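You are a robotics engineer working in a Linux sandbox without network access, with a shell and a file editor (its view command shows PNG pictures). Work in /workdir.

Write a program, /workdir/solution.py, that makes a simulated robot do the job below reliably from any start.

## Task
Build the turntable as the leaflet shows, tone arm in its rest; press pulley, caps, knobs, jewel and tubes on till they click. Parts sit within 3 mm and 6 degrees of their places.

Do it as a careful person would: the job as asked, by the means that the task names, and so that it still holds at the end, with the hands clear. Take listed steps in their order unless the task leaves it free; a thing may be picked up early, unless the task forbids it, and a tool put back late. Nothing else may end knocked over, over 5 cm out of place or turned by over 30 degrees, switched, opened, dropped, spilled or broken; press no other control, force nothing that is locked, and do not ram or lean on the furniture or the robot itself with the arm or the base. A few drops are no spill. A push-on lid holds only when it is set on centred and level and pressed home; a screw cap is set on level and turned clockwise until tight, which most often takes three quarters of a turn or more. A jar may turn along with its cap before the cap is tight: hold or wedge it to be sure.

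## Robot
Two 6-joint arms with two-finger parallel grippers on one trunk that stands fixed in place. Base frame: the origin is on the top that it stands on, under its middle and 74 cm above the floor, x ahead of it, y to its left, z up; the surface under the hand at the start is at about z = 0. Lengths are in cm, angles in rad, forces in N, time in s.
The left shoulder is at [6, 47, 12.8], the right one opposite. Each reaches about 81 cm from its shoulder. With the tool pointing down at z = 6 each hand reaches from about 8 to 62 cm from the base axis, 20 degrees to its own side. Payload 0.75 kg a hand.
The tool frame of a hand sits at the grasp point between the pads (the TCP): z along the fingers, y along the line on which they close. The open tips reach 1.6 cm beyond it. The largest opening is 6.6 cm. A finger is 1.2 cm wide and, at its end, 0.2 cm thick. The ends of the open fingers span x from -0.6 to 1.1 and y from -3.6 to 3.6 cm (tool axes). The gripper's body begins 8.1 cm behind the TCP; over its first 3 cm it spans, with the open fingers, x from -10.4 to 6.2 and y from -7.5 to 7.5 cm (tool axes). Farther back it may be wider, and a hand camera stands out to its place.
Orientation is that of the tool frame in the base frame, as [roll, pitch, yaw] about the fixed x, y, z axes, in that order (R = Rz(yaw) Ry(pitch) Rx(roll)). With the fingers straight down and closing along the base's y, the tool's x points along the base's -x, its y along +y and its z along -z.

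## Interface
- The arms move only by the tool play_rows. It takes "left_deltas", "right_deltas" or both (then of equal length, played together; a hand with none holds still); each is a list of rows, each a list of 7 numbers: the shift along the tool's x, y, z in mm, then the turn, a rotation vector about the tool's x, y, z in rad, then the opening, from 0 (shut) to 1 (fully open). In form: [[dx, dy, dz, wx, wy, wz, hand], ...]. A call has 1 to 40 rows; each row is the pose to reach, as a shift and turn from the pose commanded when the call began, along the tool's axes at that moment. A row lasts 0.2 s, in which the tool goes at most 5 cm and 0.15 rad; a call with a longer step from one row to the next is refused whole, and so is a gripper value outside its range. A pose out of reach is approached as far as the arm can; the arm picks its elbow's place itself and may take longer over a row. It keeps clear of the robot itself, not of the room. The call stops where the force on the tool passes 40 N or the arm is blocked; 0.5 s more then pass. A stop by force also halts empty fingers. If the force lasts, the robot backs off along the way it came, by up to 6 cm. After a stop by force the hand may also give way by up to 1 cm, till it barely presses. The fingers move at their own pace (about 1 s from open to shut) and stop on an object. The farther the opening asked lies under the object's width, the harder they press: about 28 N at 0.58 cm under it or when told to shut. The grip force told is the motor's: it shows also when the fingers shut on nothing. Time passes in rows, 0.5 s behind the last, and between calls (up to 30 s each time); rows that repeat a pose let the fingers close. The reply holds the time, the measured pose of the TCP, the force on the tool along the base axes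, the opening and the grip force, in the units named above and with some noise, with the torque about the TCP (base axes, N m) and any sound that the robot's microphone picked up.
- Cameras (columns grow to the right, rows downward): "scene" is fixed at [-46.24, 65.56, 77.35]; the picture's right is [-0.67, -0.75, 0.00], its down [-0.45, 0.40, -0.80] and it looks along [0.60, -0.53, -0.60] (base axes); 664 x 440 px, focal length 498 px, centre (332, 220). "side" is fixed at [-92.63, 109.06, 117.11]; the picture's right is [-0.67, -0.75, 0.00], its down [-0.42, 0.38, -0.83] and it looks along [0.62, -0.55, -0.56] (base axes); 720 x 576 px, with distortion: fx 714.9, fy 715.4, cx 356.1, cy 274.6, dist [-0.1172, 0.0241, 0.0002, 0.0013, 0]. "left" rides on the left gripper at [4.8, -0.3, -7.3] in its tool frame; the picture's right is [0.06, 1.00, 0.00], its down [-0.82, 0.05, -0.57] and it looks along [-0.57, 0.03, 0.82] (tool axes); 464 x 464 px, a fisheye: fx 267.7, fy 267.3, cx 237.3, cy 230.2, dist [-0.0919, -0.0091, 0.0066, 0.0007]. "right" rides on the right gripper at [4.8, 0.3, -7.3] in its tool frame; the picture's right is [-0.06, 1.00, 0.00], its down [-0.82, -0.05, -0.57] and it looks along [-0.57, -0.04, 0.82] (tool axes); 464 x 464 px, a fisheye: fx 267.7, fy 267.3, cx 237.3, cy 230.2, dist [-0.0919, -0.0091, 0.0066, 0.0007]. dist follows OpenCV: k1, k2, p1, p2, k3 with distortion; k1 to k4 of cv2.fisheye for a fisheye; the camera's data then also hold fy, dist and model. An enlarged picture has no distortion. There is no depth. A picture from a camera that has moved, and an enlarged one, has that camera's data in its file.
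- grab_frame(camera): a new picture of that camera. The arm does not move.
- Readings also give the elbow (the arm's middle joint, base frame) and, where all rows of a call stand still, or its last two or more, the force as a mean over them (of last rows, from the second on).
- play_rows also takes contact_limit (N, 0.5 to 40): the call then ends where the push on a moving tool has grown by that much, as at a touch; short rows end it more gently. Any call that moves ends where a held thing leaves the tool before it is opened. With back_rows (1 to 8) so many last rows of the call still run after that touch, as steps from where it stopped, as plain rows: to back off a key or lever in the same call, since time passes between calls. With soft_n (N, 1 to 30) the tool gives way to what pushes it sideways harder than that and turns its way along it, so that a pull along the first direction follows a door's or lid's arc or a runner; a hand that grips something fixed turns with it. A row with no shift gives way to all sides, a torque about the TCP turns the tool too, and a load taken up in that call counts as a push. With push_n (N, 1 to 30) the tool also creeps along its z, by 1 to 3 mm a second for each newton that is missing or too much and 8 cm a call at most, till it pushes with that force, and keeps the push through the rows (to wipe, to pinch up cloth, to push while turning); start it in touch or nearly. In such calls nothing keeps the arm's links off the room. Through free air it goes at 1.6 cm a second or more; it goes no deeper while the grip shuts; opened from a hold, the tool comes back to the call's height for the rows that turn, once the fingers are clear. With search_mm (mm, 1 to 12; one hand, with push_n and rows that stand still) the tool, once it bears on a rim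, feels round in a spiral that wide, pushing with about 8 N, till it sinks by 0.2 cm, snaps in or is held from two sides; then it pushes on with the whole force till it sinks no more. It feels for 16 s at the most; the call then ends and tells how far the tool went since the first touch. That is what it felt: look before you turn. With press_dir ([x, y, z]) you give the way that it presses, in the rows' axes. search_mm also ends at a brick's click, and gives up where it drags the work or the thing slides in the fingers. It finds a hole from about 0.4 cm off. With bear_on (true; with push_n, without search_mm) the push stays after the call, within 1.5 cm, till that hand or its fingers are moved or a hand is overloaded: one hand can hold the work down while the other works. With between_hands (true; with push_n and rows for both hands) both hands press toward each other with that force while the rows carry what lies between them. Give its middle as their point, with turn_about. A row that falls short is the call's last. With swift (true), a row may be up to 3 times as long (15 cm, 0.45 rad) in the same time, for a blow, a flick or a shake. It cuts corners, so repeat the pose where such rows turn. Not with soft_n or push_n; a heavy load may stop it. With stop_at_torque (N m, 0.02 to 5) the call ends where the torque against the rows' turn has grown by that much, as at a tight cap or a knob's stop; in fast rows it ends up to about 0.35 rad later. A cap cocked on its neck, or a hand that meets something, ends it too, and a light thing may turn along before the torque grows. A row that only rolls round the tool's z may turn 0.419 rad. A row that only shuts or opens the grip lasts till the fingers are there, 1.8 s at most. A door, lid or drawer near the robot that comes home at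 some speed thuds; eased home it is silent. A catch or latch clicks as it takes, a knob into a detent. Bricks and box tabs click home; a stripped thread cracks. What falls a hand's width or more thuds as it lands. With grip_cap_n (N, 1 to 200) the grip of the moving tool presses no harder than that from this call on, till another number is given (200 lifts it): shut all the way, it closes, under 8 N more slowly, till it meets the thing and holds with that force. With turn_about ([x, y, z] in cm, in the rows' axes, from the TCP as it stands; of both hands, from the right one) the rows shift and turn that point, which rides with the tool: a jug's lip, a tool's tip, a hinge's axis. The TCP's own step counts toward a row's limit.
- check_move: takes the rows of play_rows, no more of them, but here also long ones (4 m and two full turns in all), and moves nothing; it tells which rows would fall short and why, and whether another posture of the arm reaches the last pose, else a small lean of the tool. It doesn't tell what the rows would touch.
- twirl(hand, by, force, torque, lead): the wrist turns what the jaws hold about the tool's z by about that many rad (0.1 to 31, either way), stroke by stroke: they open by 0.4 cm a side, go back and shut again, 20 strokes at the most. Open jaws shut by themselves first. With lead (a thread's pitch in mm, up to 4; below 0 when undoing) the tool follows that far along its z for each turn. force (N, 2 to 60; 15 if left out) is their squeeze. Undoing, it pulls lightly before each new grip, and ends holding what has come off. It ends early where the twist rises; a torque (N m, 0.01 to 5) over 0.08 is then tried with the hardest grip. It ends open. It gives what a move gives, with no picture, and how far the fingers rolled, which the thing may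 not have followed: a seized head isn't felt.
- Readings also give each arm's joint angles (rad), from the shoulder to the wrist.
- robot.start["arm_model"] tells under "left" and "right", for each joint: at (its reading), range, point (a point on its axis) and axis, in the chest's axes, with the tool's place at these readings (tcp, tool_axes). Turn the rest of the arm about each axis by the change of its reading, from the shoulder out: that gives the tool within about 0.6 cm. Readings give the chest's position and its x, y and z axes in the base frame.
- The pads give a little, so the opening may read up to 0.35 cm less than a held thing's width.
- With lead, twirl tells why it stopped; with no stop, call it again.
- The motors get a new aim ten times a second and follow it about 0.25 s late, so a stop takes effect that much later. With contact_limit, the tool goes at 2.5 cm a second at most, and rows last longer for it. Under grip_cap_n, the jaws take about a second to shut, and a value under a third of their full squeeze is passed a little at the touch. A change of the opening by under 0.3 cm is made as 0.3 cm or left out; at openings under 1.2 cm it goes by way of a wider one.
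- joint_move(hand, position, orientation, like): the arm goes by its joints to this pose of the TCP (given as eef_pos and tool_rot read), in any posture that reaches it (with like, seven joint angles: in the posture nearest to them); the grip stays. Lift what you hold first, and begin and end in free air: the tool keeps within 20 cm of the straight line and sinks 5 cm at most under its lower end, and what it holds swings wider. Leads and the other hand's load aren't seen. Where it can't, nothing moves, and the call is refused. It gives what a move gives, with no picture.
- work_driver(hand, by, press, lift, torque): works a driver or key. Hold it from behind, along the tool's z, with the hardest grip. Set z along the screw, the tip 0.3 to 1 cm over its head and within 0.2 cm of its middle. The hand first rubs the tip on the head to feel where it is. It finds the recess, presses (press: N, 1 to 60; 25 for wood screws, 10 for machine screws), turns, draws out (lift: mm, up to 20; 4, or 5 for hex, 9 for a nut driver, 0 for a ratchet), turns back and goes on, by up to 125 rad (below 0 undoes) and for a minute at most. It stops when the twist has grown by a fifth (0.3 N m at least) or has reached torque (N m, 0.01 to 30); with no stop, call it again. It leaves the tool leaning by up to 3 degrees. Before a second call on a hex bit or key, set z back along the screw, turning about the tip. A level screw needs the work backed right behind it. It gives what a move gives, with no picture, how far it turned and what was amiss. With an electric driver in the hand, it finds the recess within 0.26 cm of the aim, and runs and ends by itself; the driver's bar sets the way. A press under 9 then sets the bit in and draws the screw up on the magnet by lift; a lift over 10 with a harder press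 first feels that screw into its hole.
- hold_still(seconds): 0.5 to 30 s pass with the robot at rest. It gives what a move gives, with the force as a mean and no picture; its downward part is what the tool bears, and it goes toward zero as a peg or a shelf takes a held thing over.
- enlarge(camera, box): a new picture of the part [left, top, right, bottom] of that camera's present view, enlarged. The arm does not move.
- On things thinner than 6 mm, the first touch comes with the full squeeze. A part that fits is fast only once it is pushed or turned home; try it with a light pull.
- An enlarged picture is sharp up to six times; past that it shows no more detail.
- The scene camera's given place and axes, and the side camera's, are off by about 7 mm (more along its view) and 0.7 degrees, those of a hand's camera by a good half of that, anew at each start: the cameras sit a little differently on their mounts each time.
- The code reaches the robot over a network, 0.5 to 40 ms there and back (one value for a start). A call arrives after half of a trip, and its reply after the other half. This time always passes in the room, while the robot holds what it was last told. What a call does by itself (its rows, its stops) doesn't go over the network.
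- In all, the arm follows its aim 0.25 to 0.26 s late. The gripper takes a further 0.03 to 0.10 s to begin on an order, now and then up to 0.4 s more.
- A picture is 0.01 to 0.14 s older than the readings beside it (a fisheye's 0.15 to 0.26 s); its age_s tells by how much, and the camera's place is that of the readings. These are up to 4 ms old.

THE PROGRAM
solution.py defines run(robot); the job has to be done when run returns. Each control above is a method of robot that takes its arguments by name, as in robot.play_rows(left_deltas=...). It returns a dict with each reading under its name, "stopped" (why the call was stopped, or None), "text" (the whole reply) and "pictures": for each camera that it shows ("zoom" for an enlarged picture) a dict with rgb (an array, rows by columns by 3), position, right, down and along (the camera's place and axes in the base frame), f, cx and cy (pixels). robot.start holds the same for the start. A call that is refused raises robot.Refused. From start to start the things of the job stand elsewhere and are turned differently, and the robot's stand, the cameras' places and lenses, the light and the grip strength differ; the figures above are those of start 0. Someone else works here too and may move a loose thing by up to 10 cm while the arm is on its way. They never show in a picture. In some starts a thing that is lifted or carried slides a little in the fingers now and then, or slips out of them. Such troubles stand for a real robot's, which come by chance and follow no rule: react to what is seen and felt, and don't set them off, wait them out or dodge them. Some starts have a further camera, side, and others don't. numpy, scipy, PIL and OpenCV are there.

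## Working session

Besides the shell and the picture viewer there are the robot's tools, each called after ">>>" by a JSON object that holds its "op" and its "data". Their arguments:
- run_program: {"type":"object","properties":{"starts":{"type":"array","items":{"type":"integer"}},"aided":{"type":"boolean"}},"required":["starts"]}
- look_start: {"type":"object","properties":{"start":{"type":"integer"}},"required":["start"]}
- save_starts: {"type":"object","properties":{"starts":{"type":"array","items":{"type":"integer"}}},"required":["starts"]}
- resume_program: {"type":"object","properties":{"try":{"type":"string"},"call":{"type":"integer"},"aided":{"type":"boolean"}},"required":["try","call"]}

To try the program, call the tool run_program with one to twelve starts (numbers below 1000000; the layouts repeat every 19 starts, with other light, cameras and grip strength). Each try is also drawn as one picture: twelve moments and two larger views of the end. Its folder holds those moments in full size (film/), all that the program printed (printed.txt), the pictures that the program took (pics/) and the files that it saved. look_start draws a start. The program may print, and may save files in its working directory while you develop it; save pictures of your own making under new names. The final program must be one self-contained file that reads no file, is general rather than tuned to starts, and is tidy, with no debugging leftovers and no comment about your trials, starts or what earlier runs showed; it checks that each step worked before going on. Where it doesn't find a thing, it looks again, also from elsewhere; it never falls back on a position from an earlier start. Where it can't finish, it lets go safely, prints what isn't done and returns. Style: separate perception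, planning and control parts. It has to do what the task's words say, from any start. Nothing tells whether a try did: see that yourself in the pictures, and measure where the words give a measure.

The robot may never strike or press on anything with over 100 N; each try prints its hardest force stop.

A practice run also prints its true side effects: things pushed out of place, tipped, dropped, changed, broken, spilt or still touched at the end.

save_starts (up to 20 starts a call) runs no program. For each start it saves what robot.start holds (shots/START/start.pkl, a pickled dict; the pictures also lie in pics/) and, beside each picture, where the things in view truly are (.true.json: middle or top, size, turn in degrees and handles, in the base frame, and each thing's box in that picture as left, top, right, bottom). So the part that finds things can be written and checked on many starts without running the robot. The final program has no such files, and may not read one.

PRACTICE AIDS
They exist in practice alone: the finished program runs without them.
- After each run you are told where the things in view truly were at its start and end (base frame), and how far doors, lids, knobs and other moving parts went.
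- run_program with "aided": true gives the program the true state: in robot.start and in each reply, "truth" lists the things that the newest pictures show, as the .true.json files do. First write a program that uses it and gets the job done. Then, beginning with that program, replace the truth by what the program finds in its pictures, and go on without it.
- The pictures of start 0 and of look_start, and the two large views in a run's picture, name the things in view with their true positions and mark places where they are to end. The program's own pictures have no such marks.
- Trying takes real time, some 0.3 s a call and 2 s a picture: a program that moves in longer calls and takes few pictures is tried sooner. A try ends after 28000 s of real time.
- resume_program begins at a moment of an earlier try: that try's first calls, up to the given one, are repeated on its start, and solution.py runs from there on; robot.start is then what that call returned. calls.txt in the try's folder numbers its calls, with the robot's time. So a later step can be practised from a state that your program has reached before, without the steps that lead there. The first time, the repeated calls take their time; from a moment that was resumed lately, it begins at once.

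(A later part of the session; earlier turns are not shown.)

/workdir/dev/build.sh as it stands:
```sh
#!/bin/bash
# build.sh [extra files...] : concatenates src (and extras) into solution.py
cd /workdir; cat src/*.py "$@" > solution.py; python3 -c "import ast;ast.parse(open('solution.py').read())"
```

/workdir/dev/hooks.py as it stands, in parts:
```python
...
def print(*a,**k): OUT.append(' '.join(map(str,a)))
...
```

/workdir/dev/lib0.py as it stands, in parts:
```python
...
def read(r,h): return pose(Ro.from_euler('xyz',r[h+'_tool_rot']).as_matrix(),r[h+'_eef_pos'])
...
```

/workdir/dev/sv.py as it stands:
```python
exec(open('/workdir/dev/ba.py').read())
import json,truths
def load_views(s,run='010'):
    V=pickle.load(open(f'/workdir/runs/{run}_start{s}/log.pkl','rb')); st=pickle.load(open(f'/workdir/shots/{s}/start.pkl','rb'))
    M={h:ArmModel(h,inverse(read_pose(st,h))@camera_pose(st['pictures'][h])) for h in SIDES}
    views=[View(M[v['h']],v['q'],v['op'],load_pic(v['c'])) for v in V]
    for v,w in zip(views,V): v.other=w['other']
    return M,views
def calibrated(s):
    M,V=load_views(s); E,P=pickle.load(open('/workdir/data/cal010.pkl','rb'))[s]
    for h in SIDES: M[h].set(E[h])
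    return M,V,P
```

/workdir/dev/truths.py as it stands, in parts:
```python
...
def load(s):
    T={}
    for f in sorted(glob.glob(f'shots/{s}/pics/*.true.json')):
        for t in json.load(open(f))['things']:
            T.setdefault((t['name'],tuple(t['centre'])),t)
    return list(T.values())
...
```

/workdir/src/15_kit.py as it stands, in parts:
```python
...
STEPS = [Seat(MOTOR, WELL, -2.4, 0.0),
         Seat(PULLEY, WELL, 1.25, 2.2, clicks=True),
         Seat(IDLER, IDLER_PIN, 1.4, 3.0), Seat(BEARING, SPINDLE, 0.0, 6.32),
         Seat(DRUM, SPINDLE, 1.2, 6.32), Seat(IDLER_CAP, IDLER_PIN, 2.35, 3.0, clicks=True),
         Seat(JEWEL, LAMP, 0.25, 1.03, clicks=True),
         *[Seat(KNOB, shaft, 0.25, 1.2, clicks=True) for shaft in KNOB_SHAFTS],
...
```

```bash
cd /workdir; cat > /tmp/dn.py <<'E'
exec(open('/workdir/dev/rl.py').read())
import glob,re,ast
rows=[]
for d in sorted(glob.glob('/workdir/runs/04[1479]_start*')+glob.glob('/workdir/runs/050_start*')+glob.glob('/workdir/runs/037_start*')):
    if not os.path.exists(d+'/calls.pkl'): continue
    C=pickle.load(open(d+'/calls.pkl','rb')); first=[i for i,c in enumerate(C) if c.get('phase')=='slide_down' and C[i-1].get('phase')!='slide_down']
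    D=[l for l in open(d+'/dev.txt') if l.startswith(' down')]
    if len(D)!=len(first): continue
    for i,l in zip(first,D):
        a,h,b=[ast.literal_eval(x) for x in re.findall(r'\[.*?\]',l)]; st=C[i]['step']; dep=STEPS[st].depth
        if h: rows.append((np.degrees(C[i]['read'][2]),h[0]-max(dep-0.55,0),h[-1]<0.46,st,d[-11:],h))
for lo,hi in((0,42),(42,48),(48,55),(55,70),(70,100),(100,180)):
    r=[x for x in rows if lo<=x[0]<hi]; s=np.array([x[1] for x in r]); print(lo,hi,len(r),np.percentile(s,[5,50,95]).round(2),'failed',sum(not x[2] for x in r))
for x in rows:
    if not x[2] and 'start100' not in x[4]: print(round(x[0]),STEPS[x[3]].kind.name,round(STEPS[x[3]].depth,2),x[4],x[5])
E
python3 /tmp/dn.py
```

```text
0 42 55 [-0.83  0.05  0.55] failed 14
42 48 94 [-0.31  0.06  0.43] failed 3
48 55 113 [-0.27  0.05  0.43] failed 3
55 70 225 [-0.23  0.01  0.42] failed 10
70 100 411 [-0.15  0.03  0.28] failed 12
100 180 392 [-0.06  0.08  0.43] failed 23
112 tube 0.7 037_start36 [0.7, 0.68]
88 platter 2.6 037_start36 [2.63, 2.63]
65 drive drum 5.12 037_start39 [4.53, 3.3, 2.07, 0.96, 0.72, 0.73, 0.7, 0.7]
135 motor 2.4 037_start44 [2.06, 2.05, 1.69, 1.11, 1.11, 1.09, 1.1]
135 motor 2.4 037_start44 [2.32, 1.99, 1.2, 1.18, 1.16, 1.15]
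134 motor 2.4 037_start44 [2.51, 2.02, 1.27, 1.24, 1.21, 1.18]
133 motor 2.4 037_start44 [2.53, 2.16, 2.27, 1.92]
127 motor 2.4 037_start44 [2.11, 1.81, 1.09, 1.07, 1.08, 1.06]
120 motor 2.4 037_start44 [2.0, 1.19, 1.06, 1.06, 1.05]
119 motor 2.4 037_start44 [1.95, 1.13, 1.12, 1.07, 1.05]
69 motor 2.4 037_start44 [2.05, 2.04, 1.27, 1.15, 1.13, 1.11, 1.07]
70 motor 2.4 037_start44 [2.04, 1.19, 1.14, 1.14, 1.11]
70 motor 2.4 037_start44 [2.0, 1.45, 1.38, 1.32, 1.27]
63 motor 2.4 037_start44 [2.4, 2.34]
65 motor 2.4 037_start44 [2.56, 2.5]
65 motor 2.4 037_start44 [2.52, 2.5]
64 motor 2.4 037_start44 [2.38, 2.38]
74 motor 2.4 037_start44 [1.97, 1.16, 1.11, 1.09, 1.05]
81 motor 2.4 037_start44 [2.06, 2.05, 1.95, 1.92, 1.83]
88 motor 2.4 037_start44 [2.4, 2.37]
86 motor 2.4 037_start44 [2.64, 2.63]
87 motor 2.4 037_start44 [2.29, 2.13, 1.61]
87 motor 2.4 037_start44 [2.09, 2.08, 1.79]
86 motor 2.4 037_start44 [2.15, 1.79, 1.46]
130 motor 2.4 037_start44 [2.1, 2.09, 1.77, 0.95, 0.94, 0.93, 0.92]
131 motor 2.4 037_start44 [2.06, 2.06, 1.71, 1.03, 1.03, 1.01, 1.0]
131 motor 2.4 037_start44 [2.13, 1.81, 1.01, 0.99, 0.99, 0.98]
130 motor 2.4 037_start44 [2.07, 2.07, 1.73, 1.03, 1.01, 1.01, 1.01]
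130 motor 2.4 037_start44 [1.98, 1.07, 1.03, 1.03, 1.02]
130 motor 2.4 037_start44 [2.02, 1.9, 1.45, 0.95, 0.93, 0.93, 0.94]
129 motor 2.4 037_start44 [1.95, 1.77, 1.33, 0.81, 0.81, 0.8, 0.79]
81 platter 2.6 037_start44 [2.68, 2.68]
47 spindle cap 0.82 037_start46 [0.58, 0.58, 0.49]
128 platter 2.6 041_start53 [2.42, 2.24, 2.12, 2.02]
45 motor 2.4 041_start54 [2.42, 2.26]
51 drive drum 5.12 041_start54 [5.19, 5.07]
56 platter 2.6 041_start54 [2.62, 2.62]
38 thrust bearing 6.32 044_start62 [6.33, 6.16, 6.17]
46 spindle cap 0.82 044_start62 [0.71, 0.71]
37 counterweight 1.58 044_start67 [1.45, 1.5]
38 counterweight 1.58 044_start67 [1.78, 1.97]
41 arm pillar 2.2 044_start69 [2.05, 2.16]
40 arm pillar 2.2 044_start69 [2.15, 2.18]
41 arm pillar 2.2 044_start69 [2.19, 2.21]
39 arm pillar 2.2 044_start69 [2.21, 2.19]
79 tube 0.7 047_start75 [0.93, 0.9]
87 arm rest 1.62 047_start77 [1.48, 1.48]
51 motor pulley 0.95 047_start81 [1.08, 1.01]
148 tube 0.7 047_start81 [0.6, 0.57]
149 tube 0.7 047_start81 [0.59, 0.55]
150 tube 0.7 047_start81 [0.63, 0.62]
150 tube 0.7 047_start81 [0.58, 0.57]
150 tube 0.7 047_start81 [0.62, 0.64]
150 tube 0.7 047_start81 [0.59, 0.6]
151 tube 0.7 047_start81 [0.65, 0.71]
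63 arm pillar 2.2 049_start93 [2.19, 2.07]
63 arm pillar 2.2 049_start93 [2.06, 2.01, 1.96]
50 counterweight 1.58 50_start102 [1.7, 1.49]
```

```bash
cd /workdir; dev/build.sh; python3 - <<'E'
import ast,re,collections
s=open('solution.py').read(); t=ast.parse(s)
words=collections.Counter()
for n in ast.walk(t):
    if isinstance(n,ast.Name) and isinstance(n.ctx,ast.Load): words[n.id]+=1
    if isinstance(n,ast.Attribute) and isinstance(n.ctx,ast.Load): words[n.attr]+=1
for n in ast.walk(t):
    if isinstance(n,(ast.FunctionDef,ast.ClassDef)) and not words[n.name] and not n.name.startswith('__'): print('unused def',n.name,n.lineno)
    if isinstance(n,ast.alias) and not words[n.asname or n.name]: print('unused import',n.name)
    if isinstance(n,ast.Attribute) and isinstance(n.ctx,ast.Store) and not words[n.attr]: print('unused attr',n.attr,n.lineno)
    if isinstance(n,ast.Name) and isinstance(n.ctx,ast.Store) and not words[n.id] and n.id!='_': print('unused name',n.id,n.lineno)
    if isinstance(n,ast.FunctionDef):
        used={m.id for m in ast.walk(n) if isinstance(m,ast.Name) and isinstance(m.ctx,ast.Load)}
        for a in n.args.args:
            if a.arg not in used and a.arg!='self': print('unused arg',n.name,a.arg)
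        for m in ast.walk(n):
            if isinstance(m,ast.Name) and isinstance(m.ctx,ast.Store) and m.id not in used and m.id!='_': print('unused local',n.name,m.id)
L=s.split('\n'); print(len(L),collections.Counter(len(l) for l in L if len(l)>120))
E
grep -n -i -E "trial|earlier run|start [0-9]|debug|TODO|open\(|pickle|truth" solution.py; awk 'length>120 {print FILENAME":"FNR": "$0}' src/*.py | cut -c5-
```

```text
unused def wrap 75
unused arg swing side
unused def run 2936
unused import linear_sum_assignment
unused arg edges eye
2952 Counter({121: 10, 122: 8, 124: 6, 125: 4, 127: 3, 123: 2, 132: 1, 128: 1, 129: 1})
10_geometry.py:209:         return np.concatenate([self.corners, self.edges(None, spacing)[0], grid[(depth < 1e-6) & (depth > -spacing / 2)]])
10_geometry.py:261:     close = np.square(points) @ np.ones(3) - 2 * centres @ points.T < (reaches ** 2 - np.square(centres).sum(1))[:, None]
15_kit.py:73:     return [stripe(colour, *[rot_z(turn) @ [-radius - 0.005, 0.0, z] for z in (foot, top)]) for turn in (-0.5, 0.0, 0.5)]
15_kit.py:105:     return [Hold(length, max(radius - 0.5, 0.25), flip + skew, lying @ pose((skew / 75, 0.0, 0.0)), 2.3 if skew else 1.5, True)
15_kit.py:155:              [Lathe([(1.5, 0.0), (1.6, 0.1), (1.6, 3.3), (1.5, 3.4)], [(1.6, 0.1), (1.6, 3.3), (1.5, 3.4), (0.42, 3.42)]),
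15_kit.py:160:               [band("brass", 0.25, 1.35), band("brass", 0.59, 1.2), band("brass", 0.74, 0.5), *underside("brass", 0.55)],
15_kit.py:161:               [Hold(1.5, 0.35)], rests=CAP_RESTS, lying_paint=[*gleam("brass", 0.74, 0.06, 1.05), band("hole", 0.12, -0.01)])
15_kit.py:182:                  [band("steel", 0.4, 3.8), band("orange", 0.82, 3.8), band("orange", 1.0, 3.0), band("orange", 1.0, 2.0),
15_kit.py:186:                               *[band(colour, r, z) for r in (0.25, 0.45) for colour, z in (("orange", -0.01), ("dull", 3.8))]])
15_kit.py:198:                    [band("black", 0.35, 1.36), band("black", 0.8, 1.22), band("black", 0.96, 0.5), *underside("black", 0.7)],
15_kit.py:210:               [Lathe([(1.3, 0.0), (1.3, 2.4), (0.9, 3.0), (0.9, 3.98)], [(0.45, 0.0), (1.3, 0.05), (1.3, 2.4), (0.9, 3.98)]),
15_kit.py:213:               lying_paint=gleam("steel", 1.3, 0.0, 2.4) + gleam("steel", 0.9, 3.0, 3.98) + gleam("steel", 0.35, 3.98, 5.56))
15_kit.py:220:                  stripe("steel", (0, -2.0, 1.64), (0, -11.0, 1.64)), stripe("black", (0, -12.5, 1.61), (0, -15.0, 1.61)),
15_kit.py:221:                  *[stripe("red", (x, -13.1, z), (x, -14.6, z)) for x, z in ((0.73, 0.45), (-0.73, 0.45), (0.0, -0.01))]],
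15_kit.py:226:                 rests=(*[rot_y(math.radians(roll)) for roll in (0, 90, -90, 133, -133)], rot([0.077, 0, 0]) @ UPSIDE_DOWN),
15_kit.py:227:                 lying_paint=[stripe(colour, (side * x, *start), (side * x, *end)) for side in (1, -1) for colour, x, start, end in (
22_room.py:117:         by_stand = np.linspace(*self.stand.corners[[0, 4]], 6 * (kind.extent < 1.6 and not kind.polished)) - [2.0, 0.0, 0.0]
22_room.py:149:         if self.plinth is None or np.linalg.norm(difference(sighted, self.plinth) * [1, 1, 0, 0, 0, DECK_CORNER[0]]) > 0.7:
30_picture.py:93:             across, along = (np.sqrt(np.maximum(a * a * xx + 2 * a * b * xy + b * b * yy, 0)) for a, b in ((c, s), (-s, c)))
35_calibration.py:61:         spread = 6 * np.linalg.inv(fit.information + firmness(20, 40)) + lever @ np.linalg.inv(firmness(*play)) @ lever.T
38_view.py:144:     starts = [expected @ pose(rotation=rot_z(turn)) for turn in np.radians([0, -3, 3, -6, 6]) if abs(turn) < 0.04 * doubt]
38_view.py:152:     """Fit the plinth from close by, where it is already known within a few millimetres. Returns its pose and the fit."""
38_view.py:165:     """Look for the plinth's wooden deck anywhere on the table, and near its `known` pose if any. Returns the best fit."""
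38_view.py:187:         fit = fit_edges([picture], [LEAFLET_STAND], start, in_axes(back[:3, :3], prior), screens, (12, 8, 5, 3, 2), expected)
39_parts.py:99:                 self._suits[paint] *= 1 - self.over_deck * np.clip((self.unlike(paint) - self.unlike("wood") + 3) / 3, 0, 1)
39_parts.py:130:         fit = fit_edges([self.picture], kind.solids, back @ part.pose, prior, self.screens, (14,) * propped + (12, 8, 5, 3, 2))
39_parts.py:159:         """Sightings of parts in any of these postures about the point `through`. At `most` so many are fitted closely."""
39_parts.py:213:                 self.guesses[part] = [sighting if each is closeup else each.confirm(part, 0.6) for each in self.closeups]
39_parts.py:250:         inner = cv2.distanceTransform((patch & ~rim).astype(np.uint8), cv2.DIST_L2, 3) * distance / view.picture.focal[0]
39_parts.py:302:         fit = fit_edges([picture], seat.kind.solids, back @ shifted(home, UP * height), prior, screens, (12, 8, 6, 4, 3, 2))
50_routes.py:193:         worth = np.clip(4 * unit(to_eye)[..., 2] - 2.3, 0, 1) * np.clip((66 - np.linalg.norm(to_eye, axis=-1)) / 15, 0, 1)
70_scout.py:137:             if part.kind in self.world.missing() and self.world.has_room_for(part) and not any(map(part.matches, self.hunches)):
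70_scout.py:143:         """Takes the parts that are still missing to be where they showed best, if that was with this score at `least`."""
70_scout.py:210:         return self.believe([each for group in groups for each in closeup.recognise(group, spot.point, reach, 0.0)], fallen)
70_scout.py:215:         best = next((each for each in best_first(sightings) if each.score > LIKELY and self.world.has_room_for(each.part)), None)
80_fitter.py:250:         looks = itertools.chain([(view, view.picture)] if view else [], itertools.islice(self.scout.close_looks(home), 3))
```

```bash
cd /workdir; sed -n '150,275p' src/15_kit.py; sed -n '58,64p;205,209p;257,262p' src/10_geometry.py; sed -n '58,63p' src/35_calibration.py; grep -n "bisect" src/*.py; grep -A1 -h "^# =====" src/*.py | grep -v "^# ====\|^--\|^$"
```

```text
        paint = lying and self.lying_paint or self.paint
        return np.concatenate([points for _, points in paint]), [colour for colour, points in paint for _ in points]


MOTOR = Kind("motor",
             [Lathe([(1.5, 0.0), (1.6, 0.1), (1.6, 3.3), (1.5, 3.4)], [(1.6, 0.1), (1.6, 3.3), (1.5, 3.4), (0.42, 3.42)]),
              pin(0, 0, 0.2, 3.4, 4.6)],
             [band("steel", 1.2, 3.4), band("steel", 0.7, 3.4), band("brass", 0.3, 3.42)], [Hold(3.2, 2.65)],
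             lying_paint=gleam("steel", 1.6, 0.1, 3.3) + gleam("steel", 0.2, 3.4, 4.38), polished=True)
PULLEY = Kind("motor pulley", cap(0.74, 1.35, 0.22),
              [band("brass", 0.25, 1.35), band("brass", 0.59, 1.2), band("brass", 0.74, 0.5), *underside("brass", 0.55)],
              [Hold(1.5, 0.35)], rests=CAP_RESTS, lying_paint=[*gleam("brass", 0.74, 0.06, 1.05), band("hole", 0.12, -0.01)])
IDLER = Kind("idler wheel", wheel(1.74, 0.9, 0.435, 1.2),
             faces("steel", 0.8, 0.9) + faces("black", 1.46, 0.9) + [band("black", 1.74, 0.45)],
             [Hold(3.48, 0.25)], reversible=True)
BEARING = Kind("thrust bearing", wheel(1.1, 1.2, 0.495),
               faces("steel", 0.77, 1.2), [Hold(2.2, 0.35)], reversible=True,
               lying_paint=gleam("steel", 1.1, 0.06, 1.14), polished=True)
DRUM = Kind("drive drum", wheel(2.7, 2.5, 0.495, chamfer=0.1),
            faces("blue", 1.0, 2.5) + faces("blue", 2.2, 2.5) + [band("blue", 2.7, 1.2)],
            [Hold(5.4, 1.4)], reversible=True)
IDLER_CAP = Kind("idler cap", cap(0.7, 1.12, 0.31),
                 [band("red", 0.2, 1.12), band("red", 0.55, 0.97), band("red", 0.7, 0.4), *underside("red", 0.55)],
                 [Hold(1.4, 0.22)], rests=CAP_RESTS)
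JEWEL = Kind("lamp jewel", cap(0.8, 1.4, 0.42),
             [band("green", 0.25, 1.4), band("green", 0.65, 1.25), band("green", 0.8, 0.5), *underside("green", 0.65)],
             [Hold(1.6, 0.35)], rests=CAP_RESTS)
KNOB = Kind("knob", cap(1.16, 1.78, 0.33, 0.7, chamfer=0.0),
            [band("brass", 0.4, 1.78), band("cream", 1.0, 1.64), band("cream", 1.16, 0.9), *underside("cream", 0.8)],
            [Hold(2.3, 0.5)], rests=CAP_RESTS)
CAPACITOR = Kind("capacitor",
                 [Lathe([(0.9, 0.0), (1.0, 0.1), (1.0, 3.7), (0.9, 3.8)], [(1.0, 0.1), (0.9, 3.8), (0.7, 3.8)])],
                 [band("steel", 0.4, 3.8), band("orange", 0.82, 3.8), band("orange", 1.0, 3.0), band("orange", 1.0, 2.0),
                  band("orange", 0.5, -0.01)],
                 [Hold(2.0, 2.0)], rests=(UPRIGHT, LYING, UPSIDE_DOWN),
                 lying_paint=[band("orange", 1.0, 1.0), band("orange", 1.0, 2.8),
                              *[band(colour, r, z) for r in (0.25, 0.45) for colour, z in (("orange", -0.01), ("dull", 3.8))]])
TUBE = Kind("tube",
            [Lathe([(1.0, 0.0), (1.1, 0.15), (1.1, 1.6), (1.06, 1.6), (1.06, 4.26)], [(1.0, 0.0), (1.1, 1.6)]),
             Ball((0.0, 0.0, 4.26), 1.06)],
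            [band("brown", 1.1, 0.5), band("brown", 1.1, 1.15), band("glass", 1.06, 2.4), band("glass", 1.06, 3.4)],
            [Hold(2.12, 2.3), *by_its_ends(5.32, 1.06, (22, -22))])
PLATTER = Kind("platter",
               [Lathe([(9.0, 0.0), (9.0, 2.4), (8.9, 2.5), (1.9, 2.5), (1.9, 3.72), (1.82, 3.8)],
                      [(9.0, 2.4), (8.73, 2.5), (1.9, 2.51), (1.9, 3.72), (0.495, 3.8)])],
               [band("cream", 1.2, 3.8), band("black", 3.5, 2.5), band("black", 8.0, 2.5)],
               [Hold(3.8, 2.8)], rests=(UPRIGHT,))
SPINDLE_CAP = Kind("spindle cap", cap(0.96, 1.36, 0.39),
                   [band("black", 0.35, 1.36), band("black", 0.8, 1.22), band("black", 0.96, 0.5), *underside("black", 0.7)],
                   [Hold(1.92, 0.35)], rests=CAP_RESTS)
REST = Kind("arm rest",
            [box((-0.94, 0.94), (-1.2, 1.2), (0.0, 2.05)), box((-0.8, 0.8), (-0.56, 0.56), (2.05, 4.8)),
             *[Block([(side * x, y, z) for y in (-0.56, 0.56)
                      for x, z in ((0.5, 4.8), (0.8, 4.8), (0.8, 5.82), (0.5, 5.5))]) for side in (1, -1)]],
            [stripe("black", (x, y, 2.1), (x, y, 4.7)) for x, y in ((0.81, 0), (-0.81, 0), (0, 0.57), (0, -0.57))]
            + [stripe("black", (-0.6, y, z), (0.6, y, z))
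               for y, z in ((1.21, 1.0), (-1.21, 1.0), (0.9, 2.06), (-0.9, 2.06), (0.0, 4.81))]
            + [stripe("black", (x, -0.4, 5.68), (x, 0.4, 5.68)) for x in (0.65, -0.65)],
            [Hold(1.12, 3.0), Hold(1.6, 3.0, 90)], turns=2, rests=(UPRIGHT, LYING, LYING @ rot_z(math.pi / 2)))
PILLAR = Kind("arm pillar",
              [Lathe([(1.3, 0.0), (1.3, 2.4), (0.9, 3.0), (0.9, 3.98)], [(0.45, 0.0), (1.3, 0.05), (1.3, 2.4), (0.9, 3.98)]),
               pin(0, 0, 0.35, 3.98, 5.78)],
              [band("steel", 0.63, 3.98), band("steel", 0.08, 5.78)], [Hold(2.6, 1.3)], polished=True,
              lying_paint=gleam("steel", 1.3, 0.0, 2.4) + gleam("steel", 0.9, 3.0, 3.98) + gleam("steel", 0.35, 3.98, 5.56))
TONE_ARM = Kind("tone arm",
                [Lathe([(1.07, 0.0), (1.07, 2.0)], [(1.07, 0.02), (1.07, 2.0), (0.48, 2.0)]),
                 box((-0.5, 0.5), (0.85, 4.3), (0.9, 1.6)), pin(0, 3.45, 0.3, 1.6, 3.05),
                 rod((0, -1.0, 1.3), (0, -12.1, 1.3), 0.33), box((-0.86, 0.86), (-15.25, -12.1), (1.0, 1.6)),
                 box((-0.72, 0.72), (-14.95, -12.8), (0.0, 1.0))],
                [band("black", 0.78, 2.0), stripe("black", (0, 1.3, 1.61), (0, 2.8, 1.61)),
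                 stripe("steel", (0, -2.0, 1.64), (0, -11.0, 1.64)), stripe("black", (0, -12.5, 1.61), (0, -15.0, 1.61)),
                 *[stripe("red", (x, -13.1, z), (x, -14.6, z)) for x, z in ((0.73, 0.45), (-0.73, 0.45), (0.0, -0.01))]],
                [Hold(2.14, 0.6, 90), Hold(2.14, 0.6, -90),
                 *by_its_rod(4.5, (0,), 0.55, 0.28), *by_its_rod(9.0, (0,), 0.55, 0.28),
                 *by_its_rod(4.5, (12, -12, 20, -20), 0.5, 0.5),
                 *by_its_rod(4.5, (45, -45, 90, -90, 135, -135), 0.38, 0.75)], turns=1,
                rests=(*[rot_y(math.radians(roll)) for roll in (0, 90, -90, 133, -133)], rot([0.077, 0, 0]) @ UPSIDE_DOWN),
                lying_paint=[stripe(colour, (side * x, *start), (side * x, *end)) for side in (1, -1) for colour, x, start, end in (
                    ("steel", 0.34, (-4.0, 1.3), (-9.0, 1.3)), ("steel", 0.31, (3.45, 1.7), (3.45, 2.8)),
                    ("black", 0.51, (1.3, 1.25), (4.1, 1.25)), ("black", 1.08, (0.0, 0.2), (0.0, 1.8)),
                    ("black", 0.87, (-12.4, 1.3), (-15.0, 1.3)),
                    ("red", 0.73, (-13.0, 0.3), (-14.8, 0.3)), ("red", 0.73, (-13.0, 0.6), (-14.8, 0.6)))])
COUNTERWEIGHT = Kind("counterweight", wheel(1.25, 1.3, 0.435),
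                     faces("steel", 0.8, 1.3), [Hold(2.5, 0.4)], reversible=True,
                     lying_paint=gleam("steel", 1.25, 0.06, 1.24), polished=True)


@dataclass(eq=False)
class Seat:
    """Where a part belongs, in the plinth's frame."""
    kind: Kind
    place: tuple
    height: float       # of the part's foot once it is home
    mouth: float        # of the part's foot when it first meets its pin or socket
    clicks: bool = False

    @property
    def depth(self):
        return self.mouth - self.height

    @property
    def pose(self):
        return pose((*self.place, self.height))

    @property
    def solids(self):
        return moved(self.kind.solids, self.pose)


STEPS = [Seat(MOTOR, WELL, -2.4, 0.0),
         Seat(PULLEY, WELL, 1.25, 2.2, clicks=True),
         Seat(IDLER, IDLER_PIN, 1.4, 3.0), Seat(BEARING, SPINDLE, 0.0, 6.32),
         Seat(DRUM, SPINDLE, 1.2, 6.32), Seat(IDLER_CAP, IDLER_PIN, 2.35, 3.0, clicks=True),
         Seat(JEWEL, LAMP, 0.25, 1.03, clicks=True),
         *[Seat(KNOB, shaft, 0.25, 1.2, clicks=True) for shaft in KNOB_SHAFTS],
         Seat(CAPACITOR, CAPACITOR_RING, 0.0, 1.0),
         *[Seat(TUBE, place, 0.0, 0.7, clicks=True) for place in TUBE_SOCKETS],
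         Seat(PLATTER, SPINDLE, 1.7, 4.3),
         Seat(SPINDLE_CAP, SPINDLE, 5.5, 6.32, clicks=True),
         Seat(REST, REST_PEG, 0.0, 1.62), Seat(PILLAR, PILLAR_PIN, 0.0, 2.2),
         Seat(TONE_ARM, PILLAR_PIN, 3.98, 5.78),
         Seat(COUNTERWEIGHT, (PILLAR_PIN[0], PILLAR_PIN[1] + 3.45), 5.45, 7.03)]
KINDS = list(dict.fromkeys(seat.kind for seat in STEPS))




def wrap(angle):
    return (angle + math.pi) % (2 * math.pi) - math.pi


def yaw_of(T):
        low, high = self.corners.min(0), self.corners.max(0)
        axes = [np.linspace(a, b, int((b - a) / spacing) + 2) for a, b in zip(low, high)]
        grid = np.stack(np.meshgrid(*axes), -1).reshape(-1, 3)
        depth = self.distance(grid)
        return np.concatenate([self.corners, self.edges(None, spacing)[0], grid[(depth < 1e-6) & (depth > -spacing / 2)]])
def nearest(solids, points, most):
    """The least distance of the points from the solids, if that is less than `most`."""
    centres = np.array([solid.centre for solid in solids])
    reaches = np.array([solid.extent for solid in solids]) + max(most, 0.0)
    close = np.square(points) @ np.ones(3) - 2 * centres @ points.T < (reaches ** 2 - np.square(centres).sum(1))[:, None]
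    return min([most] + [solids[i].distance(points[close[i]]).min() for i in np.flatnonzero(close.any(1))])
        """Scales a fit's miss to standard deviations, given `play` (cm, degrees) of the pose about `pivot`."""
        lever = np.eye(6)
        lever[:3, 3:] = np.cross(fit.pose[:3, 3] - pivot, np.eye(3))
        spread = 6 * np.linalg.inv(fit.information + firmness(20, 40)) + lever @ np.linalg.inv(firmness(*play)) @ lever.T
        return np.linalg.cholesky(np.linalg.inv(spread)).T

src/00_head.py:1:import bisect
src/55_moves.py:78:                bisect.insort(stances, first)
# Geometry: poses, and the three kinds of solid that everything is described with
# The kit: shapes of the plinth and the parts (cm), and the leaflet's steps
# The robot: kinematics of an arm, and the shape of a hand
# The hand's shape, in the tool frame
# The room: what else stands on the table, and where everything is
# Perception: pictures, and fitting known shapes to their edges
# Perception: calibrating the joints' zeros and the hand cameras on the plinth
# Perception: what a hand camera sees of the table
# Perception: telling the parts apart
# Planning: clearance, routes and viewpoints
# Planning: how to hold a part, and by which moves to bring it to its seat
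# Control: driving one arm
# Control: looking round
# Control: taking the parts and fitting them
```

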